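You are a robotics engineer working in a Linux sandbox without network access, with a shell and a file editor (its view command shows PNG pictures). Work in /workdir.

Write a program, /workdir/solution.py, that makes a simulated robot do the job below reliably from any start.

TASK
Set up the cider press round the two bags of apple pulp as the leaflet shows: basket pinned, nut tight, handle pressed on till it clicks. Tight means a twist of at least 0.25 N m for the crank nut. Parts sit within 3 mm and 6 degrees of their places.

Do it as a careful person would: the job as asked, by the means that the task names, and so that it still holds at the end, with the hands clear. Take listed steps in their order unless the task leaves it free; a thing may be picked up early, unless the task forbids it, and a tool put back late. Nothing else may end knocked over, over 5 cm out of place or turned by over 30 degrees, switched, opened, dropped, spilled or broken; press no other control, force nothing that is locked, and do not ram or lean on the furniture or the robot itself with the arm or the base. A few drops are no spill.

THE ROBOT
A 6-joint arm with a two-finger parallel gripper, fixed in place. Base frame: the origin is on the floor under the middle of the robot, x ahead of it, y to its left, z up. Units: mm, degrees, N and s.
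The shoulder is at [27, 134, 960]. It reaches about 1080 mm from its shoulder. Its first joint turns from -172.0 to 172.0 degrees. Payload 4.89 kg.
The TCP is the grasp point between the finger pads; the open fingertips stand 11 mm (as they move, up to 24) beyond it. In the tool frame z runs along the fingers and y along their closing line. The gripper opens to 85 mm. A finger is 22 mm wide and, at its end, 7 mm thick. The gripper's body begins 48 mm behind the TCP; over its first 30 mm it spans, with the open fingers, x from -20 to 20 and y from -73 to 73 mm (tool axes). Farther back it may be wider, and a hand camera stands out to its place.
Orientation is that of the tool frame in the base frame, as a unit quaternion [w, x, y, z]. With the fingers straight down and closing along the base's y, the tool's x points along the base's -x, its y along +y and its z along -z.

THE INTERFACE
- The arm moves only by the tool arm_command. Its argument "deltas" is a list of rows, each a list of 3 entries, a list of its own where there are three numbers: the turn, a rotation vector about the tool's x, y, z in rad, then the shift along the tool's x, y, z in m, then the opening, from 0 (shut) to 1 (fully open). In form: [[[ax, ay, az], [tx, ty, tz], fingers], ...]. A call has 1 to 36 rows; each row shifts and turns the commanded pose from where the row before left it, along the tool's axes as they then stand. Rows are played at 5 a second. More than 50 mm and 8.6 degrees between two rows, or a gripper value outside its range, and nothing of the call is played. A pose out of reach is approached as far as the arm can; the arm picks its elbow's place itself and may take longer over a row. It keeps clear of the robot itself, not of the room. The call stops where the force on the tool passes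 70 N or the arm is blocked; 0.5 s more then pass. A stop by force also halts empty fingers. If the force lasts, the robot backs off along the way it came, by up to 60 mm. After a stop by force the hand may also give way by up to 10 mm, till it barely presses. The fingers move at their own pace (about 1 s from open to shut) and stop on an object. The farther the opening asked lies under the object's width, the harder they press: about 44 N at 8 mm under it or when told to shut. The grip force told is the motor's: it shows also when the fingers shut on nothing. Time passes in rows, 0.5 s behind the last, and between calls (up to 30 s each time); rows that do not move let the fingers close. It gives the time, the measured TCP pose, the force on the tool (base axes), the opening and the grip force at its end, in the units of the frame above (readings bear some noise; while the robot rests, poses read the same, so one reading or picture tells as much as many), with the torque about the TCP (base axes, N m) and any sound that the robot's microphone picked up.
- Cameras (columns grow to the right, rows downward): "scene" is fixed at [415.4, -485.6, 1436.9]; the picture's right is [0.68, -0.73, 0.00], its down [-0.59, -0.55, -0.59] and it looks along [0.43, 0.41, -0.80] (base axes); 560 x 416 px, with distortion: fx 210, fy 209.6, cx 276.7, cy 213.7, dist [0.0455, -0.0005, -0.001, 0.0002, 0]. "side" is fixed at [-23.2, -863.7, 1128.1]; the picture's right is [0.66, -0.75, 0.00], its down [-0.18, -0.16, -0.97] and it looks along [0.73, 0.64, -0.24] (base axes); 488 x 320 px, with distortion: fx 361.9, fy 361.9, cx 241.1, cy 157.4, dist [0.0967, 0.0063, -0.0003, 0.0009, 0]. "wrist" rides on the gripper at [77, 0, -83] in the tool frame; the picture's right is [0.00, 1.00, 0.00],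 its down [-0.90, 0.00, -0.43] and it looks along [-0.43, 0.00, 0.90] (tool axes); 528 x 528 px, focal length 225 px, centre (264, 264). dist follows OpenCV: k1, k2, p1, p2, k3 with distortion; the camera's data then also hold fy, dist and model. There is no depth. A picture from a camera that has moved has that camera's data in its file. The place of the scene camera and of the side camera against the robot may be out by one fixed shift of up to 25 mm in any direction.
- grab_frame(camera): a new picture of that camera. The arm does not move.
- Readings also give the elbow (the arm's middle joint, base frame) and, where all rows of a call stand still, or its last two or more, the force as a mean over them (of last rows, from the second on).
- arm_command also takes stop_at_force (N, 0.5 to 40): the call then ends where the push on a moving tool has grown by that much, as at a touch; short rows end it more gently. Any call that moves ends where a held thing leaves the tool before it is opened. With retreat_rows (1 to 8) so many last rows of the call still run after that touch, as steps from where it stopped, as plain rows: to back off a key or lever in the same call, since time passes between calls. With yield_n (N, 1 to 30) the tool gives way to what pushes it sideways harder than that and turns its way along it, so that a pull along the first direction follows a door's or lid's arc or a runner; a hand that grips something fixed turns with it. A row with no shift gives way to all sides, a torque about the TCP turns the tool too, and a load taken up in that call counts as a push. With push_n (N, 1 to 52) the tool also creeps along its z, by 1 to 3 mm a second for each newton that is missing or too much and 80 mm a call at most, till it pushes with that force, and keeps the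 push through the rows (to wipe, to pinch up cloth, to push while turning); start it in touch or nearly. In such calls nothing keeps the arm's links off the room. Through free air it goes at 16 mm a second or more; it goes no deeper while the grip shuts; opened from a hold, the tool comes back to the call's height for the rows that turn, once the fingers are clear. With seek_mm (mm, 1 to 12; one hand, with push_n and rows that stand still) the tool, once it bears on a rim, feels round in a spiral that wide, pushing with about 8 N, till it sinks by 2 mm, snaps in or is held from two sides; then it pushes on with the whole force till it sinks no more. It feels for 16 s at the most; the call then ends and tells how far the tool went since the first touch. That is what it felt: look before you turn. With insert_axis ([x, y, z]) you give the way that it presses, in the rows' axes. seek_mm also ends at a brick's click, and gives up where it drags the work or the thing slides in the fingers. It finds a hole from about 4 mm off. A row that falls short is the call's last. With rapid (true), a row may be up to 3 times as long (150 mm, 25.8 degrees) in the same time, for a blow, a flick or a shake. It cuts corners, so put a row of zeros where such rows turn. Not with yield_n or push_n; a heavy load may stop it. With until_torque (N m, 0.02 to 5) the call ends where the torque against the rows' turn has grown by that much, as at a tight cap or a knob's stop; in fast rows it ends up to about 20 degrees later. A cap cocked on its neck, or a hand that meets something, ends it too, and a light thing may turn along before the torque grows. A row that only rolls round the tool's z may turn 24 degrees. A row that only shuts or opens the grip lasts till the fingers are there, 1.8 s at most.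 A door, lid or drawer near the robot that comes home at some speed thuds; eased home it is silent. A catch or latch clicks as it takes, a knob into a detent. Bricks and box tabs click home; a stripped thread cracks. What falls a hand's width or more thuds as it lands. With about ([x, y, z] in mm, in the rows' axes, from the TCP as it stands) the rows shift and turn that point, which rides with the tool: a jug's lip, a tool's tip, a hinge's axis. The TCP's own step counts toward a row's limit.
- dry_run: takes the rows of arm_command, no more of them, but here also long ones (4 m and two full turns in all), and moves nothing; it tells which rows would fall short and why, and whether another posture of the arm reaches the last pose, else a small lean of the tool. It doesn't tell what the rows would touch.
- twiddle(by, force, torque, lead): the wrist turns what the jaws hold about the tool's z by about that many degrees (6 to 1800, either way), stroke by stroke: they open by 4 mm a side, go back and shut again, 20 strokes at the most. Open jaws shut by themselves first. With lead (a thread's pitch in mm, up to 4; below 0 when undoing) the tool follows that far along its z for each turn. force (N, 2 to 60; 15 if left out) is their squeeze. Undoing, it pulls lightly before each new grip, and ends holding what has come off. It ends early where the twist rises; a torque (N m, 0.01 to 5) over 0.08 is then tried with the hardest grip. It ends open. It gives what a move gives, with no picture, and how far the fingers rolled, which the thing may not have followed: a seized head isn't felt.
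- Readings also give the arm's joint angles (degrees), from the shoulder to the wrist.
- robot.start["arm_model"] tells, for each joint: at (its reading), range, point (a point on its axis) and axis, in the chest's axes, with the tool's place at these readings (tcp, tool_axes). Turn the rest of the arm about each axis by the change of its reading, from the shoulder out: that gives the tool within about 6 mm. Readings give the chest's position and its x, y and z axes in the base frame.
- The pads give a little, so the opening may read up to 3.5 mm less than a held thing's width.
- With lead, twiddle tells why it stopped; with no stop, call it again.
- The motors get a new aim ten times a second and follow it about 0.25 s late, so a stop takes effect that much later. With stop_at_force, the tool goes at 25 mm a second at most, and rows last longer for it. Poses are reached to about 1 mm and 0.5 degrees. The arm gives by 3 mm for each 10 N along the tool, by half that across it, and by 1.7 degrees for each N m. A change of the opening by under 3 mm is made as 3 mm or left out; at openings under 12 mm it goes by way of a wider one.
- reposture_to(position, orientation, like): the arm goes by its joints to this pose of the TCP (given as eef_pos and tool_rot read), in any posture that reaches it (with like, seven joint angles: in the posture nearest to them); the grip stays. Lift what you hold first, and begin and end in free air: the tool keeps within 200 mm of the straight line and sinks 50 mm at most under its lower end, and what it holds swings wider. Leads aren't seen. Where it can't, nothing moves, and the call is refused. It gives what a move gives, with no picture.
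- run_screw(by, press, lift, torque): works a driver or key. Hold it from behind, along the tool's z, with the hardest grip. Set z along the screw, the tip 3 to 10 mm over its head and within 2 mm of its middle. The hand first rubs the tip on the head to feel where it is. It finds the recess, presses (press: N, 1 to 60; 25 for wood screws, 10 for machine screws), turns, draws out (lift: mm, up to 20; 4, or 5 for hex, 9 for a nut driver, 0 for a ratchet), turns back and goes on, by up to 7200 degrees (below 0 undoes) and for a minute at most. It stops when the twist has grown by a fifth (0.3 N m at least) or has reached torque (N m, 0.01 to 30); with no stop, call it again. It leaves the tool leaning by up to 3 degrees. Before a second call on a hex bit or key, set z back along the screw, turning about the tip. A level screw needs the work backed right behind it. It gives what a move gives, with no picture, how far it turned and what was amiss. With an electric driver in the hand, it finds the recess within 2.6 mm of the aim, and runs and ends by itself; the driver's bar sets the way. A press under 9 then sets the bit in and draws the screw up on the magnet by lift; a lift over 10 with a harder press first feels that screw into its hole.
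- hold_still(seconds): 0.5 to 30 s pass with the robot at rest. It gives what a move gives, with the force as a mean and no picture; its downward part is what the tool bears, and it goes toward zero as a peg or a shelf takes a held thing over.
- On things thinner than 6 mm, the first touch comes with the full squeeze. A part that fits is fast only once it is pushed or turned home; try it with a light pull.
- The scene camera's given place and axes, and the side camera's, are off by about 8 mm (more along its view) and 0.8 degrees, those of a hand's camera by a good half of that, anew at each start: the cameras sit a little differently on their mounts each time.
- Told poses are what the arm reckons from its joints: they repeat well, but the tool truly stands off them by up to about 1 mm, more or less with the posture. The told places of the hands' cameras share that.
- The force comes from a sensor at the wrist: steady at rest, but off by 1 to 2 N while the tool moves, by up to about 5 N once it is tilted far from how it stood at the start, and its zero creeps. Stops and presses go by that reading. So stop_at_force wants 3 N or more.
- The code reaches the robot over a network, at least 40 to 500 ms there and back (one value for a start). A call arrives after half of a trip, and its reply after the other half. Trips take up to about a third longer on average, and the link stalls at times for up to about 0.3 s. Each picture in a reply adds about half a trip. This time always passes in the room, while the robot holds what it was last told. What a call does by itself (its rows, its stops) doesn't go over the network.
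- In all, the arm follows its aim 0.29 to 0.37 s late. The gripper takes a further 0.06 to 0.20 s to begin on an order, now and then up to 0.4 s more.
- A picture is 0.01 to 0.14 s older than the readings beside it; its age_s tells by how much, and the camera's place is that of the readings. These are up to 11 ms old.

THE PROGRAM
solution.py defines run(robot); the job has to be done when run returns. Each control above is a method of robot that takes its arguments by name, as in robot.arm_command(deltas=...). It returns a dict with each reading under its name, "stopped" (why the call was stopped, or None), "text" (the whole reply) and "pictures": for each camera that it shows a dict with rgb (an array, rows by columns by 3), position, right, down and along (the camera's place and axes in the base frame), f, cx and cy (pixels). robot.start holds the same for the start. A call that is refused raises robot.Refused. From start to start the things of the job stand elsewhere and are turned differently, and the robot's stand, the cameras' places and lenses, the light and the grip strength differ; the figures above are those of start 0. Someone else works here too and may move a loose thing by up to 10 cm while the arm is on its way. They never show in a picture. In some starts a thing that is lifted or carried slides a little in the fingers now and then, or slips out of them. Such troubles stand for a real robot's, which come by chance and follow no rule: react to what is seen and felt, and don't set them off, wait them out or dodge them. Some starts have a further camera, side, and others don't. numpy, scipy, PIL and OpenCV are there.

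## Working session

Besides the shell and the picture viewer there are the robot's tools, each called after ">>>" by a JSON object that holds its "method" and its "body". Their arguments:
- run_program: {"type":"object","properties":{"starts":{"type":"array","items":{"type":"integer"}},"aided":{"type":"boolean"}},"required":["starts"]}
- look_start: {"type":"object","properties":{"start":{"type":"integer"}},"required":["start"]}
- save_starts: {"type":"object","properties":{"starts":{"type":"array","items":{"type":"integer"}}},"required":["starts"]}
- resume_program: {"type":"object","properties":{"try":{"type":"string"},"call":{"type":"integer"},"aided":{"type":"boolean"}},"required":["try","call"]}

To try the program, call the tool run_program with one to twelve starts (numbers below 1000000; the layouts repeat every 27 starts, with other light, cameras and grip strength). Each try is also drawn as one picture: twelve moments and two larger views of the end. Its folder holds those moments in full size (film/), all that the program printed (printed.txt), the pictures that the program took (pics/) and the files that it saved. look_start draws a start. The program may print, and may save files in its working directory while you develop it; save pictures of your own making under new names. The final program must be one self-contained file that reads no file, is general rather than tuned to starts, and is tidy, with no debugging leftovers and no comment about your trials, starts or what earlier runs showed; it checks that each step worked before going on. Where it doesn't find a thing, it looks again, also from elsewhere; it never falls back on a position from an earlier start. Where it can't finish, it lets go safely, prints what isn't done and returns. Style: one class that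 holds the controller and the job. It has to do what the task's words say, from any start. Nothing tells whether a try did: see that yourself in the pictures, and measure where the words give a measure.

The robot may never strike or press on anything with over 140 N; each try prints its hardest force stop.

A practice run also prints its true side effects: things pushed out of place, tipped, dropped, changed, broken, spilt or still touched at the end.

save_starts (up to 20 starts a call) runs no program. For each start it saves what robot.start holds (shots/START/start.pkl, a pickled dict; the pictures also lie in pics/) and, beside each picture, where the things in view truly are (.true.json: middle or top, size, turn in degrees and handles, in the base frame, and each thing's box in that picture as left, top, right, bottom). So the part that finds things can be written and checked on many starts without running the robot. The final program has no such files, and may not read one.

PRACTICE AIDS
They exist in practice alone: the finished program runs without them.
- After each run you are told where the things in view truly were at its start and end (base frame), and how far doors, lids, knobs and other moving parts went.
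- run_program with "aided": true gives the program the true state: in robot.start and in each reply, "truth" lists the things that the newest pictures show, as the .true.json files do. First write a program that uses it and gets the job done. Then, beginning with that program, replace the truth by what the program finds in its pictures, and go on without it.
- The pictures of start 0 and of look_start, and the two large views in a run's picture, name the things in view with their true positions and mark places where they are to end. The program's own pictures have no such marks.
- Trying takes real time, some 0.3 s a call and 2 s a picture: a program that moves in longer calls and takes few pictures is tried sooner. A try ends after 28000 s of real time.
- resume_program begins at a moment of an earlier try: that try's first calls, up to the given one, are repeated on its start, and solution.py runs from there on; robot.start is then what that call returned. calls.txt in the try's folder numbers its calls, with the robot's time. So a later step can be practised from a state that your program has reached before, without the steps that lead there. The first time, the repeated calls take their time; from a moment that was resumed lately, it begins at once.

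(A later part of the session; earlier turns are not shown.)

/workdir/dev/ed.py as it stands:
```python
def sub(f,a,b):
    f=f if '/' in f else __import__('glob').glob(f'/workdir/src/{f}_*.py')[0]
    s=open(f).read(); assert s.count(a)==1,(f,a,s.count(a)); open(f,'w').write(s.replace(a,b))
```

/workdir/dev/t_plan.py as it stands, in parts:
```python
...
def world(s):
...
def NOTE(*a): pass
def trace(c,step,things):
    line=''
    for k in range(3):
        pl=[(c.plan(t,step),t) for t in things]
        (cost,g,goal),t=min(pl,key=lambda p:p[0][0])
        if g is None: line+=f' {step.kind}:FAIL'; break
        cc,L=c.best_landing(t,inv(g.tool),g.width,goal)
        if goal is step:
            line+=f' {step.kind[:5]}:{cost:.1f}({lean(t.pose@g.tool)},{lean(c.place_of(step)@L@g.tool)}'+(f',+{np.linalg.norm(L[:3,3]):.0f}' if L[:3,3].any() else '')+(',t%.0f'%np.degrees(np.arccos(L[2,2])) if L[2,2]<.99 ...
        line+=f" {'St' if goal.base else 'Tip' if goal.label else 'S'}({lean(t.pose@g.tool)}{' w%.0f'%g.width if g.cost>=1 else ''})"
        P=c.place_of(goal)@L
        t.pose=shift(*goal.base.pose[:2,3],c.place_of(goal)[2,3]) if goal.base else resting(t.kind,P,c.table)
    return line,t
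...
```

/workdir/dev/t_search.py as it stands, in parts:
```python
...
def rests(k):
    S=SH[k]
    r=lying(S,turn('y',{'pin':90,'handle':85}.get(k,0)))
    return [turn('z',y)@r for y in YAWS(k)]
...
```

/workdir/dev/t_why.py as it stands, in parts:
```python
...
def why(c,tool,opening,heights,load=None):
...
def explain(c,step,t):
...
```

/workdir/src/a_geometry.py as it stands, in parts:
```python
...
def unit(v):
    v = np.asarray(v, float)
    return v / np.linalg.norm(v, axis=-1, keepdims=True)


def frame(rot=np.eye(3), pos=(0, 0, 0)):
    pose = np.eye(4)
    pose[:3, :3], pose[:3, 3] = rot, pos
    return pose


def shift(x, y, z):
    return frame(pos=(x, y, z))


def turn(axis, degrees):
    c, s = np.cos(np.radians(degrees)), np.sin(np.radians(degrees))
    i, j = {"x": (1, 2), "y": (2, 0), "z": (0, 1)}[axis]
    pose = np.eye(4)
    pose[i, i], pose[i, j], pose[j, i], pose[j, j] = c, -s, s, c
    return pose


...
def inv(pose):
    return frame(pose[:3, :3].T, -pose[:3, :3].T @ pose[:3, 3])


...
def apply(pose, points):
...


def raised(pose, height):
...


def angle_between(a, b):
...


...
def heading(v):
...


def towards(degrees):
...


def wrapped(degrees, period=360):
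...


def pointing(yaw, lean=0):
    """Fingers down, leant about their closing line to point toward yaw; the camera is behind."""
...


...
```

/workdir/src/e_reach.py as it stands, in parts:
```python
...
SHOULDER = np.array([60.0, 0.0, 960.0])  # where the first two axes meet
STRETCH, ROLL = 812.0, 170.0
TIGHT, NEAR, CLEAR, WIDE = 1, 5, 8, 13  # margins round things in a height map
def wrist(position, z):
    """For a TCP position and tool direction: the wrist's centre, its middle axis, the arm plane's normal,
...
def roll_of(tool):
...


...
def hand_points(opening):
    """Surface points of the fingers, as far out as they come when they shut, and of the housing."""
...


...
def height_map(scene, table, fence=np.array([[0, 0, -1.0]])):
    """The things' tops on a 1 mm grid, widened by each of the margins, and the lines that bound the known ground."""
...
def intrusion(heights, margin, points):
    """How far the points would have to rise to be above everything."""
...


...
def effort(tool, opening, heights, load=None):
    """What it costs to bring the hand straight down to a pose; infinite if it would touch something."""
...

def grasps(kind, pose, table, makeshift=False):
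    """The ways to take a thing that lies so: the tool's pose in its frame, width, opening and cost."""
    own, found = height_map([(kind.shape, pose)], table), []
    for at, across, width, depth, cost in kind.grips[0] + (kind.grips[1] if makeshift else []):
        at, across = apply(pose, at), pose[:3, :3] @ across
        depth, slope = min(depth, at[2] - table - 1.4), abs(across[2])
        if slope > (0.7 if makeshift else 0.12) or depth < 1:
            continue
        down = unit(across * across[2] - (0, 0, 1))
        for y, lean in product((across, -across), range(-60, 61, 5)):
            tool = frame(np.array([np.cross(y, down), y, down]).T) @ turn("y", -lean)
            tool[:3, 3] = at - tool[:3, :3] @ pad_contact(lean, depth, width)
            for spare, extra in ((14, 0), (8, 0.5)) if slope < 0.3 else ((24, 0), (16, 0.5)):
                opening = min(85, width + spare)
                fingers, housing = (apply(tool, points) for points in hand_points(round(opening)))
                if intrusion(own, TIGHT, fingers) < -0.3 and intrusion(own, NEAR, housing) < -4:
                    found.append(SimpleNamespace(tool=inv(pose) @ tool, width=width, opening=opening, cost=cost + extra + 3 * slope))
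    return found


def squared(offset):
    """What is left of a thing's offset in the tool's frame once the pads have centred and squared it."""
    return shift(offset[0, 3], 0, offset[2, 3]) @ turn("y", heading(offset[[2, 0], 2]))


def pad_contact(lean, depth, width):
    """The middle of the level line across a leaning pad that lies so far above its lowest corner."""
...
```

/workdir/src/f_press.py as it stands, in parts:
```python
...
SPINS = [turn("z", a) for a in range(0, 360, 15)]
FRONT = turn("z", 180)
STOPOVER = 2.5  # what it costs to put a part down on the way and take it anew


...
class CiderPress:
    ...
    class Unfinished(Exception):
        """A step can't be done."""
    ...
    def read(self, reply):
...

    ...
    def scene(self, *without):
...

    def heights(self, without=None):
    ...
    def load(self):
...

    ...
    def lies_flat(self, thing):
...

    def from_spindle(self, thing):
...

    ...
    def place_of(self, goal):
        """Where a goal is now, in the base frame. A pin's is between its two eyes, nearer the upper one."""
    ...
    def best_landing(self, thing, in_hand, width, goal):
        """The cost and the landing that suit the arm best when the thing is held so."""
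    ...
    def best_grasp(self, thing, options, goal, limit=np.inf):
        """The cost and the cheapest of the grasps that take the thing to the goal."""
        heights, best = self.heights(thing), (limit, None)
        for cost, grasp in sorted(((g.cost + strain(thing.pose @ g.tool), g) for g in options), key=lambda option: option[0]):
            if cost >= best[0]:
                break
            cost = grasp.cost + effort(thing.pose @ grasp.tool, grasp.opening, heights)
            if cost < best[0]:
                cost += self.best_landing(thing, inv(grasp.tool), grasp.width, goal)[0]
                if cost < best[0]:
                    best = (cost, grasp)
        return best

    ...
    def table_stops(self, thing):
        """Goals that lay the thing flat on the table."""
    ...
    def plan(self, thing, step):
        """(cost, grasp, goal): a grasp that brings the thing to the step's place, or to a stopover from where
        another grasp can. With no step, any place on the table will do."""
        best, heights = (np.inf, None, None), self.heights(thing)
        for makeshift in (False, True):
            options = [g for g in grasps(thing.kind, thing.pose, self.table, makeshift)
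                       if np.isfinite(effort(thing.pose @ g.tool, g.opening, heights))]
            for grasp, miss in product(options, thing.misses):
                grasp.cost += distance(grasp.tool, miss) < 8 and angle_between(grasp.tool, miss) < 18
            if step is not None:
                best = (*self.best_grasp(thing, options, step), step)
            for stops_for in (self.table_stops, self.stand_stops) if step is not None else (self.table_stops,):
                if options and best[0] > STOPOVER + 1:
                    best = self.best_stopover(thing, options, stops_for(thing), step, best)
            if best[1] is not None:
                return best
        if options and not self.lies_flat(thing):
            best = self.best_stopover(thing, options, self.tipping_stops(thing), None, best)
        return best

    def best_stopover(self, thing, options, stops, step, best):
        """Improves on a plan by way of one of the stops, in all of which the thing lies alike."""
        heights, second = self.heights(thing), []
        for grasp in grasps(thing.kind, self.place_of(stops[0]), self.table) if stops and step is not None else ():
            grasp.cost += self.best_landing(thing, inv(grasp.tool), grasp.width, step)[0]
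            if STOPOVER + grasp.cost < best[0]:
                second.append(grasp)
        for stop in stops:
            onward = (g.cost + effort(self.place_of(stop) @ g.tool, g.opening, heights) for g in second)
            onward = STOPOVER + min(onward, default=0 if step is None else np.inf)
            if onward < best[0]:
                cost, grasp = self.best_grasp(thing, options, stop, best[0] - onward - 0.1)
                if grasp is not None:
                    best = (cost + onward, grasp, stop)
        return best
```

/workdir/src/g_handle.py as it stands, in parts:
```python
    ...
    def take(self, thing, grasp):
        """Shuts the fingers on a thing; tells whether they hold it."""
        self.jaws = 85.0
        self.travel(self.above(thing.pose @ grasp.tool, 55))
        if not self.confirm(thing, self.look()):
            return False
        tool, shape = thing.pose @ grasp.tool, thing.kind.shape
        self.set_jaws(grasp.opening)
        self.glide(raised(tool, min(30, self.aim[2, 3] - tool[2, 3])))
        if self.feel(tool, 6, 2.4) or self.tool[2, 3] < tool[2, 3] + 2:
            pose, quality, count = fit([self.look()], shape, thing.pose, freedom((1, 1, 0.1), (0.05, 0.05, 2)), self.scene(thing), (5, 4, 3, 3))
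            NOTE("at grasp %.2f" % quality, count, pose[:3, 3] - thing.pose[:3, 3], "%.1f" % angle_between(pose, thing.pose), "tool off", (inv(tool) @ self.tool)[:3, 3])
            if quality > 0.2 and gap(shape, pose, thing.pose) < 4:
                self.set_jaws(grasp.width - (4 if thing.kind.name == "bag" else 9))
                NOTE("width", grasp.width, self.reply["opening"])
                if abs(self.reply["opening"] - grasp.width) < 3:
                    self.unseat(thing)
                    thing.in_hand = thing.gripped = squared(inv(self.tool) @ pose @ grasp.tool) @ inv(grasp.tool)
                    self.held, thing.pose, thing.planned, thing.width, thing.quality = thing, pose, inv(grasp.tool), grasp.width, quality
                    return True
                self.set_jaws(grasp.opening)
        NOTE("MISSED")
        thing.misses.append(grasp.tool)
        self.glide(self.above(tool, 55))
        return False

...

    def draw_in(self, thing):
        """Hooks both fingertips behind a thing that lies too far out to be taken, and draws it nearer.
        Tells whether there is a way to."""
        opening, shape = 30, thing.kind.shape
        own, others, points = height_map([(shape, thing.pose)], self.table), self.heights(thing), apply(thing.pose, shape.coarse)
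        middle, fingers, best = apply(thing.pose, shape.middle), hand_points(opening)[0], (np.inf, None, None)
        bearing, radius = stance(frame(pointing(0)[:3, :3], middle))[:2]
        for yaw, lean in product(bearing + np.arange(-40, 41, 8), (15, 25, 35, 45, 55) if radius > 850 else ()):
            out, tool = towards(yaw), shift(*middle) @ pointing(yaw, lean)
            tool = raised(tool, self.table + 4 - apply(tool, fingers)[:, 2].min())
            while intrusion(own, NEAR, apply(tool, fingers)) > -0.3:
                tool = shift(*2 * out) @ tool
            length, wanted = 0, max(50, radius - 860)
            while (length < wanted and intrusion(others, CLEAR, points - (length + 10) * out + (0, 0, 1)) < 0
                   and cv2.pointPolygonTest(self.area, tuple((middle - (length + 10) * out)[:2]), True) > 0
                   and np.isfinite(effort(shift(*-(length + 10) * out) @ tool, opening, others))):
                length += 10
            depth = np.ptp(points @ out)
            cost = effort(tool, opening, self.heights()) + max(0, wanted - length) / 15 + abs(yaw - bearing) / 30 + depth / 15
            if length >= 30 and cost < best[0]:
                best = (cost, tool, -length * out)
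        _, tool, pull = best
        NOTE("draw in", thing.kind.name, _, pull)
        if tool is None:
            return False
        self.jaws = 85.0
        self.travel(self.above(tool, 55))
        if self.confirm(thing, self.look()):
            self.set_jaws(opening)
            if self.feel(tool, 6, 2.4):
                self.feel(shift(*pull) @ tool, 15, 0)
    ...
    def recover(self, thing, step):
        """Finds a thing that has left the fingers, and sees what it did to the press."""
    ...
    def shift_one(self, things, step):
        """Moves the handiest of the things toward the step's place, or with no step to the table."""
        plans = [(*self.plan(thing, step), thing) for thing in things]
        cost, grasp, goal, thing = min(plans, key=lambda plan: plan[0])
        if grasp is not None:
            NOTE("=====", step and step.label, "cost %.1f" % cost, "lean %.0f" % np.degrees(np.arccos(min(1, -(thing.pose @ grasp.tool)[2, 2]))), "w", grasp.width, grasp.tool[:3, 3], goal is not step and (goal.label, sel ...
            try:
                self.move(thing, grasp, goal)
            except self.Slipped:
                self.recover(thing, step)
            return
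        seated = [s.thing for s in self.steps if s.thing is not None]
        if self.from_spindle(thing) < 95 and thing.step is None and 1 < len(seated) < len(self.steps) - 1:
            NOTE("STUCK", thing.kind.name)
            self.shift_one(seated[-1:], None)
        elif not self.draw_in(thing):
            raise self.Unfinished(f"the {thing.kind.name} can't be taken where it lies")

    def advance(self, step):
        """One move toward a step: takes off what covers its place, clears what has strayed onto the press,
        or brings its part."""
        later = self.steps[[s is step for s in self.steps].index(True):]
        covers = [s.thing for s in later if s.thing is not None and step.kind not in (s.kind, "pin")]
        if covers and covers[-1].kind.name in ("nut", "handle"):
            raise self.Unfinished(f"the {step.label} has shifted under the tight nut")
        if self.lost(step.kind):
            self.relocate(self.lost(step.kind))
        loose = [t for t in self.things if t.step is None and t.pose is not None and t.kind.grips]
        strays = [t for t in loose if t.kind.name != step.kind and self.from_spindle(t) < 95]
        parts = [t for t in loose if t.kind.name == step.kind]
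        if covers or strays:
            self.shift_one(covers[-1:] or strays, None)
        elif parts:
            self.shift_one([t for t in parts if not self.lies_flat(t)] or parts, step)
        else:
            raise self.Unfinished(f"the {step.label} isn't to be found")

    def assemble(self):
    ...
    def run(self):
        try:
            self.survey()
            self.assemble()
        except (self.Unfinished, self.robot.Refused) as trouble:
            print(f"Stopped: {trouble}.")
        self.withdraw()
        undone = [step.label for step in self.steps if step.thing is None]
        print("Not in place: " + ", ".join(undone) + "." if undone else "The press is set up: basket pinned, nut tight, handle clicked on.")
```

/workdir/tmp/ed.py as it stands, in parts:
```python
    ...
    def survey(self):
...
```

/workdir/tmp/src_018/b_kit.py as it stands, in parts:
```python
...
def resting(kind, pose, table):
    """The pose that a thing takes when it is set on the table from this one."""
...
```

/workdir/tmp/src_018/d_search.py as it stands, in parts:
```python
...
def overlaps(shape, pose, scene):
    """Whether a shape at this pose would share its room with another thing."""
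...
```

```bash
cd /workdir; for s in 51 53 60 64 66 67; do tail -1 runs/019_start$s/log.txt | cut -c1-60; stat -c %y runs/019_start$s/log.txt; done; for s in 52 62 63; do grep -m1 -A3 turned runs/019_start$s/log.txt | cut -c1-50; ls -l --time-style=full-iso runs/019_start$s/pics | sed -n '20,26p' | awk '{print $7,$9}'; done; free -m; cat /sys/fs/cgroup/memory.max /sys/fs/cgroup/memory.events /sys/fs/cgroup/memory.peak 2>/dev/null; df -h /workdir | tail -1; du -sh runs; cat dev/t_survey.py
```

```text
 22  30.2 turned [ 70.  69.  69.  70.  81.  69.  62.  62.  6
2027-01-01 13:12:51.561962293 +0000
 24  38.9     pic 11
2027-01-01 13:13:11.233963012 +0000
 22  33.8 turned [104.  67.  57.  60.  61.  62.  60.  63.  6
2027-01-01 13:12:52.817962339 +0000
 22  29.8 turned [112.  71.  61.  64.  65.  65.  64.  67.  6
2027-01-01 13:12:29.881961500 +0000
 22  31.5 turned [117.  75.  65.  68.  68.  67.  64.  70.  7
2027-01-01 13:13:16.569963207 +0000
 22  32.8 turned [97. 64. 54. 57. 58. 56. 57. 60. 61. 59. 61
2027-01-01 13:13:17.157963228 +0000
 22  33.2 turned [115.  73.  62.  66.  66.  66.  6
 23  38.0     arm 19  472.2 -526.1 912.6 F 0.0 -0.
 24  40.8     arm 7  426.0 -558.8 912.9 F 0.0 0.5 
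 25  40.8     pic 11
00:00:00.000000000 017_wrist.json
00:00:00.000000000 017_wrist.png
00:00:00.000000000 019_wrist.json
00:00:00.000000000 019_wrist.png
00:00:00.000000000 021_wrist.json
00:00:00.000000000 021_wrist.png
00:00:00.000000000 024_wrist.json
 22  32.5 turned [112.  72.  62.  66.  65.  65.  6
 23  38.7     arm 26  799.5 -235.3 913.0 F 0.0 -0.
 24  38.7     pic 11
 25  42.8     arm 12  731.5 -255.8 886.7 F 0.7 -0.
00:00:00.000000000 017_wrist.json
00:00:00.000000000 017_wrist.png
00:00:00.000000000 020_wrist.json
00:00:00.000000000 020_wrist.png
00:00:00.000000000 022_wrist.json
00:00:00.000000000 022_wrist.png
00:00:00.000000000 024_wrist.json
 24  41.4 turned [ 83.  70.  67.  63.  64.  63.  5
 25  46.6     arm 19  707.6 -81.9 912.7 F 0.5 -0.2
 26  46.6     pic 12
 27  51.0     arm 12  645.7 -115.4 886.6 F 0.0 -0.
00:00:00.000000000 018_wrist.json
00:00:00.000000000 018_wrist.png
00:00:00.000000000 020_wrist.json
00:00:00.000000000 020_wrist.png
00:00:00.000000000 023_wrist.json
00:00:00.000000000 023_wrist.png
00:00:00.000000000 025_wrist.json
               total        used        free      shared  buff/cache   available
Mem:            3984         356        2938          13         917        3628
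Swap:              0           0           0
/dev/vda        252G  6.7G   75G   9% /
5.2G	runs
# replays the survey on recorded pictures; reports against the truth
exec(open('/workdir/dev/lib.py').read())
def NOTE(*a):
    if os.environ.get('V'): print(*a)
class Replay(CiderPress):
    def __init__(s,r):
        super().__init__(SimpleNamespace(start=r['log'][0][2])); s.r=r; s.k=0; s.pics=[]
    def play(s,*a,**k): return True
    def travel(s,*a): pass
    def circle(s,*a): return [s.look() for _ in range(4)]
    def relocate(s,lost): pass
    def look(s):
        sh=s.r['shots'][min(s.k,len(s.r['shots'])-1)]; s.k+=1
        pic=make_picture(s.r['log'][sh['call']][2]['pictures']['wrist'],sh['opening'],s.mount); s.tool=pic.told@inv(CAMERA); s.pics.append(pic); return pic
def truths(r,n=45):
    th={}
    for _,_,o in r['log'][:n]:
        for t in o.get('truth') or []:
            if not any(k[0]==t['name'] and np.linalg.norm(np.subtract(k[1],t['centre']))<8 for k in th): th[t['name'],tuple(t['centre'])]=t
    return list(th.values())
def check(c,r):
    out=[]; T=truths(r)
    for t in c.things:
        if t.kind.name in('stand','leaflet'):
            if t.pose is None: out.append('no '+t.kind.name)
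            continue
        if t.pose is None: out.append('MISSING '+t.kind.name); continue
        same=[x for x in T if NAMES.get(x['name'])==t.kind.name]
        if not same: continue
        x=min(same,key=lambda x:np.linalg.norm(apply(t.pose,t.kind.shape.middle)[:2]-x['centre'][:2]))
        d=np.linalg.norm(apply(t.pose,t.kind.shape.middle)[:2]-x['centre'][:2])
        a=0 if t.kind.name in('grid','plate') else wrapped(heading(t.pose[:,2 if t.kind.name in('pin','handle') else 0])-x['yaw']+{'pin':90,'handle':180}.get(t.kind.name,0),180 if t.kind.name=='block' else 360)
        if d>3 or abs(a)>6: out.append('WRONG %s %.0f %.0f m%.2f'%(t.kind.name,d,a,getattr(t,'merit',0)))
    return out
if __name__=='__main__':
  for d in sys.argv[1:]:
    r=pickle.load(open(f'/workdir/runs/{d}/rec.pkl','rb')); c=Replay(r); t0=time.time()
    c.survey(); m=sorted((t.merit,t.kind.name) for t in c.things if hasattr(t,'merit'))[:3]
    pickle.dump(dict(things=[(t.kind.name,t.pose) for t in c.things],table=c.table,area=c.area,mount=c.mount,middle=c.middle,pal=dict(background=c.background,**{n:k.shape.palette for n,k in c.kit.items()})),open(f'/workdir/tmp/world_{d}.pkl','wb'))
    print(d,'table %.1f'%c.table,check(c,r),' '.join('%s %.2f'%(n,v) for v,n in m),'%.0fs'%(time.time()-t0),flush=True)
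```

```bash
cd /workdir; cat > tmp/q.py <<'E'
import sys; sys.argv=['x']
exec(open('/workdir/dev/t_why.py').read())
c=world('019_start62')
for step in c.steps[:10]:
    ts=[t for t in c.things if t.kind.name==step.kind and t.step is None]
    advance(c,step,min(ts,key=lambda t:np.linalg.norm(t.pose[:2,3]-SHOULDER[:2])))
step=c.steps[10]; t=[t for t in c.things if t.kind.name==step.kind and t.step is None][0]
explain(c,step,t)
print([ (x.kind.name,x.pose[:3,3].round(),round(heading(x.pose[:,0]))) for x in c.things if x.kind.name in('leaflet','pan','block')])
c=world('019_start62'); t=max((t for t in c.things if t.kind.name=='block'),key=lambda t:t.pose[0,3]); explain(c,step,t)
E
OMP_NUM_THREADS=1 python3 tmp/q.py
```

```text
right block at [ 970.62 -264.61  734.81] rel pan [ 63.8  173.08   0.  ] r 948 1260
   -60 {'stretch-': 48, 'stretch+': 8}
   -55 {'stretch-': 48, 'stretch+': 8}
   -50 {'stretch-': 48, 'stretch+': 8}
   -45 {'stretch-': 48, 'stretch+': 8}
   -40 {'stretch-': 48, 'stretch+': 8}
   -35 {'stretch-': 52, 'stretch+': 4}
   -30 {'stretch-': 52, 'stretch+': 4}
   -25 {'stretch-': 52, 'stretch+': 4}
   -20 {'stretch-': 48, 'stretch+': 8}
   -15 {'stretch-': 48, 'stretch+': 8}
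   -10 {'stretch-': 48, 'stretch+': 8}
   -5 {'stretch-': 44, 'stretch+': 12}
   0 {'stretch-': 48, 'stretch+': 8}
   5 {'stretch-': 44, 'stretch+': 12}
   10 {'stretch-': 48, 'stretch+': 8}
   15 {'stretch-': 48, 'stretch+': 8}
   20 {'stretch-': 48, 'stretch+': 8}
   25 {'stretch-': 52, 'stretch+': 4}
   30 {'stretch-': 52, 'stretch+': 4}
   35 {'stretch-': 52, 'stretch+': 4}
   40 {'stretch-': 48, 'stretch+': 8}
   45 {'stretch-': 48, 'stretch+': 8}
   50 {'stretch-': 20, 'stretch+': 8}
spots [[[   1.    0.    0.  680.]
  [   0.    1.    0.  -14.]
  [   0.    0.    1.  735.]
  [   0.    0.    0.    1.]]

 [[   1.    0.    0.  740.]
  [   0.    1.    0.   10.]
  [   0.    0.    1.  735.]
  [   0.    0.    0.    1.]]

 [[   1.    0.    0.  632.]
  [   0.    1.    0.  -62.]
  [   0.    0.    1.  735.]
  [   0.    0.    0.    1.]]

 [[   1.    0.    0.  620.]
  [   0.    1.    0.   -2.]
  [   0.    0.    1.  735.]
  [   0.    0.    0.    1.]]

 [[   1.    0.    0.  800.]
  [   0.    1.    0.   22.]
  [   0.    0.    1.  735.]
  [   0.    0.    0.    1.]]

 [[   1.    0.    0.  668.]
  [   0.    1.    0.   46.]
  [   0.    0.    1.  735.]
  [   0.    0.    0.    1.]]

 [[   1.    0.    0.  608.]
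  [   0.    1.    0. -122.]
  [   0.    0.    1.  735.]
  [   0.    0.    0.    1.]]

 [[   1.    0.    0.  860.]
  [   0.    1.    0.   -2.]
  [   0.    0.    1.  735.]
  [   0.    0.    0.    1.]]

 [[   1.    0.    0.  692.]
  [   0.    1.    0.  -74.]
  [   0.    0.    1.  735.]
  [   0.    0.    0.    1.]]

 [[   1.    0.    0.  800.]
  [   0.    1.    0. -422.]
  [   0.    0.    1.  735.]
  [   0.    0.    0.    1.]]]
[('pan', array([ 797., -202.,  735.]), -90), ('leaflet', array([1032., -204.,  734.]), 0), ('block', array([ 797., -174.,  845.]), -90), ('block', array([ 971., -265.,  735.]), 152)]
right block at [ 970.62 -264.61  734.81] rel pan [ 63.8  173.08   0.  ] r 948 1260
   -60 {'stretch-': 40, 'stretch+': 16}
   -55 {'stretch-': 40, 'stretch+': 16}
   -50 {'stretch-': 40, 'stretch+': 16}
   -45 {'stretch-': 40, 'stretch+': 16}
   -40 {'stretch-': 44, 'stretch+': 12}
   -35 {'stretch-': 44, 'stretch+': 12}
   -30 {'stretch-': 44, 'stretch+': 12}
   -25 {'stretch-': 44, 'stretch+': 12}
   -20 {'stretch-': 44, 'stretch+': 12}
   -15 {'stretch-': 40, 'stretch+': 16}
   -10 {'stretch-': 40, 'stretch+': 16}
   -5 {'stretch-': 40, 'stretch+': 16}
   0 {'stretch-': 40, 'stretch+': 16}
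   5 {'stretch-': 40, 'stretch+': 16}
   10 {'stretch-': 40, 'stretch+': 16}
   15 {'stretch-': 40, 'stretch+': 16}
   20 {'stretch-': 44, 'stretch+': 12}
   25 {'stretch-': 44, 'stretch+': 12}
   30 {'stretch-': 44, 'stretch+': 12}
   35 {'stretch-': 44, 'stretch+': 12}
   40 {'stretch-': 44, 'stretch+': 12}
   45 {'stretch-': 40, 'stretch+': 16}
   50 {'stretch-': 20, 'stretch+': 8}
spots [[[   1.    0.    0.  680.]
  [   0.    1.    0.  -78.]
  [   0.    0.    1.  735.]
  [   0.    0.    0.    1.]]

 [[   1.    0.    0.  668.]
  [   0.    1.    0.   66.]
  [   0.    0.    1.  735.]
  [   0.    0.    0.    1.]]

 [[   1.    0.    0.  692.]
  [   0.    1.    0. -318.]
  [   0.    0.    1.  735.]
  [   0.    0.    0.    1.]]

 [[   1.    0.    0.  932.]
  [   0.    1.    0. -330.]
  [   0.    0.    1.  735.]
  [   0.    0.    0.    1.]]

 [[   1.    0.    0.  860.]
  [   0.    1.    0.    6.]
  [   0.    0.    1.  735.]
  [   0.    0.    0.    1.]]

 [[   1.    0.    0.  944.]
  [   0.    1.    0. -114.]
  [   0.    0.    1.  735.]
  [   0.    0.    0.    1.]]

 [[   1.    0.    0.  932.]
  [   0.    1.    0. -402.]
  [   0.    0.    1.  735.]
  [   0.    0.    0.    1.]]

 [[   1.    0.    0.  944.]
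  [   0.    1.    0. -270.]
  [   0.    0.    1.  735.]
  [   0.    0.    0.    1.]]

 [[   1.    0.    0.  956.]
  [   0.    1.    0. -174.]
  [   0.    0.    1.  735.]
  [   0.    0.    0.    1.]]

 [[   1.    0.    0.  728.]
  [   0.    1.    0. -510.]
  [   0.    0.    1.  735.]
  [   0.    0.    0.    1.]]]
```

```bash
cd /workdir; python3 - <<'P'
exec(open('dev/ed.py').read())
s=open('src/g_handle.py').read()
a=s.index('    def draw_in(self, thing):'); b=s.index('        _, tool, pull = best')
body=s[a:b]
plan=body.replace('''    def draw_in(self, thing):
        """Hooks both fingertips behind a thing that lies too far out to be taken, and draws it nearer.
        Tells whether there is a way to."""''','''    def plan_draw(self, thing):
        """(tool, pull): where to hook both fingertips behind a thing that lies too far out, and how to draw it."""''')+'        return best[1:]\n'
s=s[:a]+'''    def draw_in(self, thing):
        """Draws a thing nearer that lies too far out to be taken; tells whether there is a way to."""
        opening = 30
        tool, pull = self.plan_draw(thing)
'''+s[b:].replace('        _, tool, pull = best\n','').replace('thing.kind.name, _, pull)','thing.kind.name, pull)')
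open('src/g_handle.py','w').write(s)
open('src/f_press.py','a').write('\n'+plan)
P
cat > dev/t_mc.py <<'E'
# how often parts in hard places can't be fetched; usage: t_mc.py OUT first step [cases.pkl]
import sys; args=sys.argv[1:]; sys.argv=['x']
exec(open('/workdir/dev/t_plan.py').read())
def build(s,j,mid,yaw):
    c=world(str(s)); t=c.things[j]
    t.pose=shift(*mid,735)@turn('z',yaw)@t.kind.rests[0]
    if overlaps(t.kind.shape,t.pose,c.scene(t)) or intrusion(c.heights(t),CLEAR,apply(t.pose,t.kind.shape.coarse)+(0,0,1))>0: return None
    if apply(inv(c.things[-1].pose)@t.pose,t.kind.shape.vertices)[:,0].max()>-12 and abs((inv(c.things[-1].pose)@t.pose)[1,3])<260: return None
    c.area=cv2.convexHull(np.vstack([apply(p,S.vertices)[:,:2] for S,p in c.scene()]).astype(np.float32))
    last=[x for x in c.steps if x.kind==t.kind.name][-1]
    for step in c.steps:
        if step is last: break
        advance(c,step,[x for x in c.things if x.kind.name==step.kind and x.step is None and x is not t][0])
    return c,t,last
def attempt(c,t,step):
    line=''
    for k in range(4):
        l,_=trace(c,step,[t]); line+=l
        if 'FAIL' not in l: return True,line
        tool,pull=c.plan_draw(t)
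        if tool is None: return False,line
        t.pose=shift(*pull)@t.pose; line+=' draw%.0f'%np.linalg.norm(pull)
    return False,line
def all_cases():
    rng=np.random.default_rng(0); out=[]
    for s in range(27):
        c=world(str(s))
        for j,t in enumerate(c.things):
            if t.kind.grips:
                m=apply(t.pose,t.kind.shape.middle); r=np.linalg.norm(m[:2]-SHOULDER[:2]); p=apply(inv(c.pan.pose),m)
                behind=p[1]>100 and abs(p[0])<200
                for _ in range(8 if behind else 3 if r>880 else 0): out.append((s,j,m[:2]+rng.normal(size=2)*30,rng.uniform(0,360)))
    return out
if args:
    cases=pickle.load(open(args[3],'rb')) if len(args)>3 else all_cases(); res=[]
    for case in cases[int(args[1])::int(args[2])]:
        w=build(*case)
        if w is None: continue
        c,t,step=w; p=apply(inv(c.pan.pose),np.r_[case[2],735]); r=np.linalg.norm(case[2]-SHOULDER[:2]); t0=time.time()
        ok,line=attempt(c,t,step); res.append((case,ok,line))
        print('ok  ' if ok else 'BAD ','L%d'%case[0],t.kind.name,'r %.0f rel(%.0f,%.0f) yaw %.0f'%(r,p[0],p[1],wrapped(case[3]-heading(case[2]-SHOULDER[:2]))),line,'%.0fs'%(time.time()-t0),flush=True)
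    pickle.dump(res,open(args[0],'wb'))
E
export OMP_NUM_THREADS=1; (timeout 560 python3 dev/t_mc.py tmp/mc0.pkl 0 2 > tmp/mc0.txt 2>&1 & timeout 560 python3 dev/t_mc.py tmp/mc1.pkl 1 2 > tmp/mc1.txt 2>&1; wait); cat tmp/mc0.txt tmp/mc1.txt | awk '{print $1,$3}' | sort | uniq -c; grep -h BAD tmp/mc?.txt; ls tmp/mc*.pkl
```

```text
      3 BAD block
      3 BAD handle
     30 ok bag
     17 ok black
     47 ok block
      4 ok board
     38 ok grid
     16 ok handle
     53 ok nut
     10 ok pin
     19 ok plate
     16 ok red
BAD  L0 block r 1058 rel(479,71) yaw 39  block:FAIL 1s
BAD  L0 handle r 908 rel(72,126) yaw 180  handle:FAIL draw30 handle:FAIL 1s
BAD  L14 block r 1078 rel(-404,-235) yaw -0  block:FAIL 1s
BAD  L3 block r 1019 rel(368,183) yaw -27  block:FAIL 1s
BAD  L4 handle r 874 rel(15,127) yaw -99  handle:FAIL 0s
BAD  L22 handle r 824 rel(-53,171) yaw -75  handle:FAIL 2s
tmp/mc0.pkl
tmp/mc1.pkl
```

```bash
cd /workdir; cat > tmp/q.py <<'E'
import sys; sys.argv=['x']
exec(open('/workdir/dev/t_mc.py').read())
exec(open('/workdir/dev/t_why.py').read().split('\n',1)[1].split('def explain')[0])
R=pickle.load(open('tmp/mc0.pkl','rb'))+pickle.load(open('tmp/mc1.pkl','rb'))
bad=[c for c,ok,l in R if not ok]
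c=world('8'); j=max((j for j,t in enumerate(c.things) if t.kind.name=='block'),key=lambda j:c.things[j].pose[0,3]); t=c.things[j]
bad.append((8,j,t.pose[:2,3],heading(t.pose[:,0])))
pickle.dump(bad,open('tmp/bad.pkl','wb'))
for case in bad:
    c,t,step=build(*case); H=c.heights(t)
    print('L',case[0],t.kind.name,dict(Counter(why(c,t.pose@g.tool,g.opening,H) for g in grasps(t.kind,t.pose,c.table,True))))
    shape=t.kind.shape; own=height_map([(shape,t.pose)],c.table); middle=apply(t.pose,shape.middle); fingers=hand_points(30)[0]; bearing=heading(middle-SHOULDER); W=Counter()
    for yaw,l in product(bearing+np.arange(-40,41,8),(15,25,35,45,55)):
        out,tool=towards(yaw),shift(*middle)@pointing(yaw,l); tool=raised(tool,c.table+4-apply(tool,fingers)[:,2].min())
        while intrusion(own,NEAR,apply(tool,fingers))>-.3: tool=shift(*2*out)@tool
        W[why(c,tool,30,c.heights())]+=1
    print('   draw',dict(W))
    for x in c.things: 
        if x.step is not None: x.pose=None
    print('   early',c.plan(t,None)[0],c.plan_draw(t)[1])
E
OMP_NUM_THREADS=1 python3 tmp/q.py
```

```text
L 0 block {'stretch': 1260}
   draw {'stretch': 55}
   early inf None
L 0 handle {'roll': 44, 'stretch': 64, 'housing': 12, 'fingers': 8}
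   draw {'housing': 44, 'fingers': 8, 'ok': 2, 'arm': 1}
   early 2.536029280797784 [-29.04  -7.54  -0.  ]
L 14 block {'stretch': 1260}
   draw {'stretch': 55}
   early inf None
L 3 block {'stretch': 1260}
   draw {'stretch': 55}
   early inf None
L 4 handle {'fingers': 87, 'stretch': 15, 'roll': 20, 'housing': 6}
   draw {'housing': 31, 'fingers': 23, 'ok': 1}
   early inf None
L 22 handle {'stretch': 15, 'fingers': 84, 'housing': 25, 'ok': 3, 'arm': 1}
   draw {'fingers': 55}
   early inf NoneTraceback (most recent call last):
  File "/workdir/tmp/q.py", line 10, in <module>
    c,t,step=build(*case); H=c.heights(t)
    ^^^^^^^^
TypeError: cannot unpack non-iterable NoneType object
```

```bash
cd /workdir; cat > tmp/q.py <<'E'
exec(open('/workdir/dev/lib.py').read())
for lean in (0,15,25,35,45,55,60,65):
    out=[]
    for yaw in (-40,-24,-8,0,8,24):
        r=600
        while wrist(np.array([60+r,0,750.]),pointing(yaw,lean)[:3,2])[3]<STRETCH: r+=2
        out.append(r)
    T=pointing(0,lean); print(lean,out,'roll %.0f'%roll_of(shift(900,0,750)@T),'housing low',apply(T,hand_points(30)[1])[:,2].min().round(),'flipped',apply(T@turn('z',180),hand_points(30)[1])[:,2].min().round(),'fingers',apply(T,hand_points(30)[0])[:,2].min().round(), 'roll flipped %.0f'%roll_of(shift(900,0,750)@T@turn('z',180)))
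E
python3 tmp/q.py; grep -h " block r 10" tmp/mc?.txt | head -30
```

```text
0 [922, 922, 922, 922, 922, 922] roll -9 housing low 80.0 flipped 80.0 fingers -24.0 roll flipped 171
15 [968, 976, 982, 982, 982, 978] roll -10 housing low 50.0 flipped 62.0 fingers -26.0 roll flipped 170
25 [992, 1006, 1014, 1016, 1014, 1008] roll -10 housing low 29.0 flipped 48.0 fingers -27.0 roll flipped 170
35 [1010, 1028, 1040, 1042, 1040, 1032] roll -9 housing low 6.0 flipped 32.0 fingers -26.0 roll flipped 171
45 [1020, 1042, 1056, 1058, 1058, 1048] roll -8 housing low -17.0 flipped 16.0 fingers -25.0 roll flipped 172
55 [1020, 1046, 1062, 1064, 1064, 1054] roll -7 housing low -39.0 flipped -2.0 fingers -23.0 roll flipped 173
60 [1016, 1044, 1062, 1064, 1064, 1052] roll -6 housing low -50.0 flipped -10.0 fingers -22.0 roll flipped 174
65 [1008, 1040, 1058, 1062, 1060, 1048] roll -5 housing low -60.0 flipped -19.0 fingers -20.0 roll flipped 175
ok   L0 block r 1028 rel(451,56) yaw 49  block:4.4(40,40) 1s
BAD  L0 block r 1058 rel(479,71) yaw 39  block:FAIL 1s
ok   L3 block r 1010 rel(346,184) yaw 48  block:3.5(35,35) 1s
ok   L3 block r 1016 rel(383,172) yaw 63  block:2.9(30,30) 0s
ok   L6 block r 1008 rel(476,88) yaw 16  block:FAIL draw150 block:1.8(0,0) 2s
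BAD  L14 block r 1078 rel(-404,-235) yaw -0  block:FAIL 1s
ok   L0 block r 1083 rel(502,85) yaw -87  block:4.7(45,45) 1s
BAD  L3 block r 1019 rel(368,183) yaw -27  block:FAIL 1s
ok   L10 block r 1055 rel(326,288) yaw -64  block:4.1(40,40) 1s
ok   L14 block r 1014 rel(-377,-176) yaw -146  block:FAIL draw160 block:1.7(0,0) 1s
ok   L14 block r 1034 rel(-378,-198) yaw -61  block:3.4(35,35) 0s
ok   L19 block r 1028 rel(433,-23) yaw -174  block:FAIL draw170 block:1.8(0,0) 2s
ok   L19 block r 1049 rel(486,-35) yaw -71  block:3.6(35,35) 1s
```

```bash
cd /workdir; cat > tmp/q.py <<'E'
import sys; sys.argv=['x']
exec(open('/workdir/dev/t_mc.py').read())
exec(open('/workdir/dev/t_why.py').read().split('\n',1)[1].split('def explain')[0])
out=[]
for d in sorted(glob.glob('runs/01[89]*/rec.pkl')):
    r=pickle.load(open(d,'rb')); th=r['things']; L=[p for n,p in th if n=='leaflet']
    if L: out.append((int(d.split('start')[1].split('/')[0])%27,*(inv(L[0])@th[0][1])[:2,3].round().astype(int)))
print([tuple(map(int,o)) for o in out])
bad=pickle.load(open('tmp/bad.pkl','rb'))
c,t,step=build(*bad[5]); H=c.heights(t)
for g in grasps(t.kind,t.pose,c.table,True):
    if why(c,t.pose@g.tool,g.opening,H)=='ok':
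        print(g.width,g.opening,g.cost,(t.pose@g.tool)[:3,1:].T, Counter(why(c,c.place_of(s)@g.tool,g.width+6,H) for s in c.table_stops(t)))
E
OMP_NUM_THREADS=1 python3 tmp/q.py
```

```text
[(15, -192, -99), (16, -231, -46), (19, -155, -165), (20, -184, 52), (21, -219, -34), (23, -217, 34), (0, -224, 14), (2, -229, -24), (3, -187, 42), (4, -228, -46), (5, -145, 2), (7, -187, -26), (25, -228, -64), (8, -235, 3), (9, -222, -17), (11, -164, 43), (17, -242, 25), (18, -251, -61)]
37.8 51.8 2.2614672282429744 [[   0.09   -0.99    0.09]
 [   0.35   -0.05   -0.94]
 [ 864.78 -146.09  763.22]] Counter({'fingers': 119, 'roll': 1})
37.8 51.8 2.2614672282429744 [[  -0.09    0.99   -0.09]
 [  -0.08   -0.09   -0.99]
 [ 872.53 -145.55  761.73]] Counter({'fingers': 118, 'roll': 2})
37.8 51.8 2.2614672282429744 [[  -0.09    0.99   -0.09]
 [   0.01   -0.09   -1.  ]
 [ 871.14 -145.75  760.86]] Counter({'fingers': 118, 'roll': 2})
```

```bash
cd /workdir; python3 - <<'P'
exec(open('dev/ed.py').read())
s=open('src/e_reach.py').read()
a=s.index('def grasps('); b=s.index('def squared(')
s=s[:a]+'''def grasps(kind, pose, table, makeshift=False, skews=(0,)):
    """The ways to take a thing that lies so: the tool's pose in its frame, its own in the tool's when held,
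    width, opening and cost. A skewed grasp turns the thing on the table as the fingers shut."""
    own, found = height_map([(kind.shape, pose)], table), []
    for at, across, width, depth, cost in kind.grips[0] + (kind.grips[1] if makeshift else []):
        at, across = apply(pose, at), pose[:3, :3] @ across
        slope = abs(across[2])
        depth = min(depth, at[2] - table - 1.4 - slope * (width / 2 + 7))
        if slope > (0.7 if makeshift else 0.12) or depth < 1:
            continue
        down = unit(across * across[2] - (0, 0, 1))
        for y, lean, skew in product((across, -across), range(-60, 61, 5), skews):
            square = frame(np.array([np.cross(y, down), y, down]).T) @ turn("y", -lean)
            square[:3, 3] = at - square[:3, :3] @ pad_contact(lean, depth, width)
            tool = shift(*at) @ turn("z", skew) @ shift(*-at) @ square
            for spare, extra in ((14, 0), (8, 0.5)) if slope < 0.3 else ((24, 0), (16, 0.5)):
                opening = min(85, width + spare + abs(skew))
                fingers, housing = (apply(tool, points) for points in hand_points(round(opening)))
                if intrusion(own, TIGHT, fingers) < -0.3 and intrusion(own, NEAR, housing) < -4:
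                    found.append(SimpleNamespace(tool=inv(pose) @ tool, in_hand=inv(square) @ pose, width=width, opening=opening,
                                                 cost=cost + extra + 3 * slope + abs(skew) / 12))
    return found


'''+s[b:]
open('src/e_reach.py','w').write(s)
sub('f','cost += self.best_landing(thing, inv(grasp.tool), grasp.width, goal)[0]','cost += self.best_landing(thing, grasp.in_hand, grasp.width, goal)[0]')
sub('f','grasp.cost += self.best_landing(thing, inv(grasp.tool), grasp.width, step)[0]','grasp.cost += self.best_landing(thing, grasp.in_hand, grasp.width, step)[0]')
sub('f','''        for makeshift in (False, True):
            options = [g for g in grasps(thing.kind, thing.pose, self.table, makeshift)
                       if np.isfinite(effort(thing.pose @ g.tool, g.opening, heights))]
''','''        for makeshift, skews in [(False, (0,)), (True, (0,))] + [(True, SKEWS)] * bool(self.lies_flat(thing)):
            options = [g for g in grasps(thing.kind, thing.pose, self.table, makeshift, skews)
                       if np.isfinite(effort(thing.pose @ g.tool, g.opening, heights))]
''')
sub('f','''            if step is not None:
                best = (*self.best_grasp(thing, options, step), step)''','''            if step is not None and skews is not SKEWS:
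                best = (*self.best_grasp(thing, options, step), step)''')
sub('f','''FRONT = turn("z", 180)
''','''FRONT = turn("z", 180)
SKEWS = (-40, -28, -14, 14, 28, 40)
''')
sub('g','''squared(inv(self.tool) @ pose @ grasp.tool) @ inv(grasp.tool)
                    self.held, thing.pose, thing.planned, thing.width, thing.quality = thing, pose, inv(grasp.tool), grasp.width, quality
''','''squared(inv(self.tool) @ pose @ grasp.tool) @ grasp.in_hand
                    thing.pose, thing.planned = self.tool @ thing.in_hand, grasp.in_hand
                    self.held, thing.width, thing.quality = thing, grasp.width, quality
''')
sub('g','''        """Moves the handiest of the things toward the step's place, or with no step to the table."""''','''        """Moves the handiest of the things toward the step's place, or with no step to the table.
        Tells whether there is a way to."""''')
sub('g','''                self.recover(thing, step)
            return
''','''                self.recover(thing, step)
            return True
''')
sub('g','''            self.shift_one(seated[-1:], None)
        elif not self.draw_in(thing):
            raise self.Unfinished(f"the {thing.kind.name} can't be taken where it lies")
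''','''            return self.shift_one(seated[-1:], None)
        return self.draw_in(thing)

    def fetch_early(self):
        """Brings forward the parts from which the press, once built, would bar the hand."""
        press = [(self.kit[step.kind].shape, self.pan.pose @ step.place @ spin)
                 for step in self.steps[:-1] for spin in (SPINS[::6] if step.kind == "nut" else SPINS[:1])]
        built = height_map(press + [(t.kind.shape, t.pose) for t in self.things if t.kind.name in ("pan", "leaflet")], self.table)
        for thing, _ in product([t for t in self.things if t.kind.name in [step.kind for step in self.steps[5:]]], range(3)):
            if thing.pose is not None and self.from_spindle(thing) < 260:
                if not any(np.isfinite(effort(thing.pose @ g.tool, g.opening, built)) for g in grasps(thing.kind, thing.pose, self.table)):
                    NOTE("EARLY", thing.kind.name)
                    self.shift_one([thing], None)
''')
sub('g','''        if covers or strays:
            self.shift_one(covers[-1:] or strays, None)
        elif parts:
            self.shift_one([t for t in parts if not self.lies_flat(t)] or parts, step)
        else:
            raise self.Unfinished(f"the {step.label} isn't to be found")
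''','''        things = covers[-1:] or strays or [t for t in parts if not self.lies_flat(t)] or parts
        if not things:
            raise self.Unfinished(f"the {step.label} isn't to be found")
        if not self.shift_one(things, None if covers or strays else step):
            raise self.Unfinished(f"the {things[0].kind.name} can't be taken where it lies")
''')
sub('g','''            self.survey()
''','''            self.survey()
            self.fetch_early()
''')
sub('dev/t_plan.py','c.best_landing(t,inv(g.tool),g.width,goal)','c.best_landing(t,g.in_hand,g.width,goal)')
sub('dev/t_plan.py',"{' w%.0f'%g.width if g.cost>=1 else ''})","{' w%.0f'%g.width if g.cost>=1 else ''}{' skew%.0f'%angle_between(inv(g.tool),g.in_hand) if angle_between(inv(g.tool),g.in_hand)>1 else ''})")
sub('dev/t_mc.py','''    last=[x''','''    c.early=''
    def shift_one(things,step):
        x=things[0]; cost,g,goal=c.plan(x,None)
        if g is not None: x.pose=resting(x.kind,c.place_of(goal),735); c.early+=' early'; return True
        tool,pull=c.plan_draw(x)
        if tool is not None: x.pose=shift(*pull)@x.pose; c.early+=' earlydraw'
    c.shift_one=shift_one; keep=c.things; fs=c.from_spindle; c.from_spindle=lambda x:fs(x) if x is t else 999; c.fetch_early(); c.from_spindle=fs
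    last=[x''')
sub('dev/t_mc.py',"    line=''\n","    line=c.early\n")
P
export OMP_NUM_THREADS=1; (timeout 570 python3 dev/t_mc.py tmp/mc0.pkl 0 2 > tmp/mc0.txt 2>&1 & timeout 570 python3 dev/t_mc.py tmp/mc1.pkl 1 2 > tmp/mc1.txt 2>&1; wait); cat tmp/mc0.txt tmp/mc1.txt | awk '{print $1}' | sort | uniq -c; grep -h "BAD\|skew\|early\|draw" tmp/mc?.txt | cut -c1-120
```

```text
      1 BAD
    255 ok
ok   L0 block r 1058 rel(479,71) yaw 39  S(40 w24 skew28) block:1.7(0,0) 9s
ok   L0 handle r 931 rel(88,145) yaw -6  early handl:2.1(-35,50) 0s
ok   L0 handle r 908 rel(72,126) yaw 180  early handl:2.2(35,-50) 0s
ok   L6 block r 1008 rel(476,88) yaw 16  S(35 w24 skew40) block:1.7(0,0) 11s
BAD  L14 block r 1078 rel(-404,-235) yaw -0  block:FAIL 2s
ok   L3 bag r 943 rel(455,39) yaw -92  S(30 w55 skew14) bag:2.3(-5,-5,+9) 14s
ok   L3 block r 1019 rel(368,183) yaw -27  S(40 w24 skew28) block:1.8(0,0) 14s
ok   L4 handle r 874 rel(15,127) yaw -99  early S(-5) handl:2.1(-35,50) 2s
ok   L7 block r 985 rel(1,-467) yaw 163  S(35 w24 skew28) block:2.3(0,0) 13s
ok   L14 block r 1014 rel(-377,-176) yaw -146  S(35 w24 skew14) block:1.8(0,0) 13s
ok   L19 block r 1028 rel(433,-23) yaw -174  block:FAIL draw170 block:1.8(0,0) 4s
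ok   L22 handle r 824 rel(-53,171) yaw -75  early handl:2.1(-35,50) 0s
```

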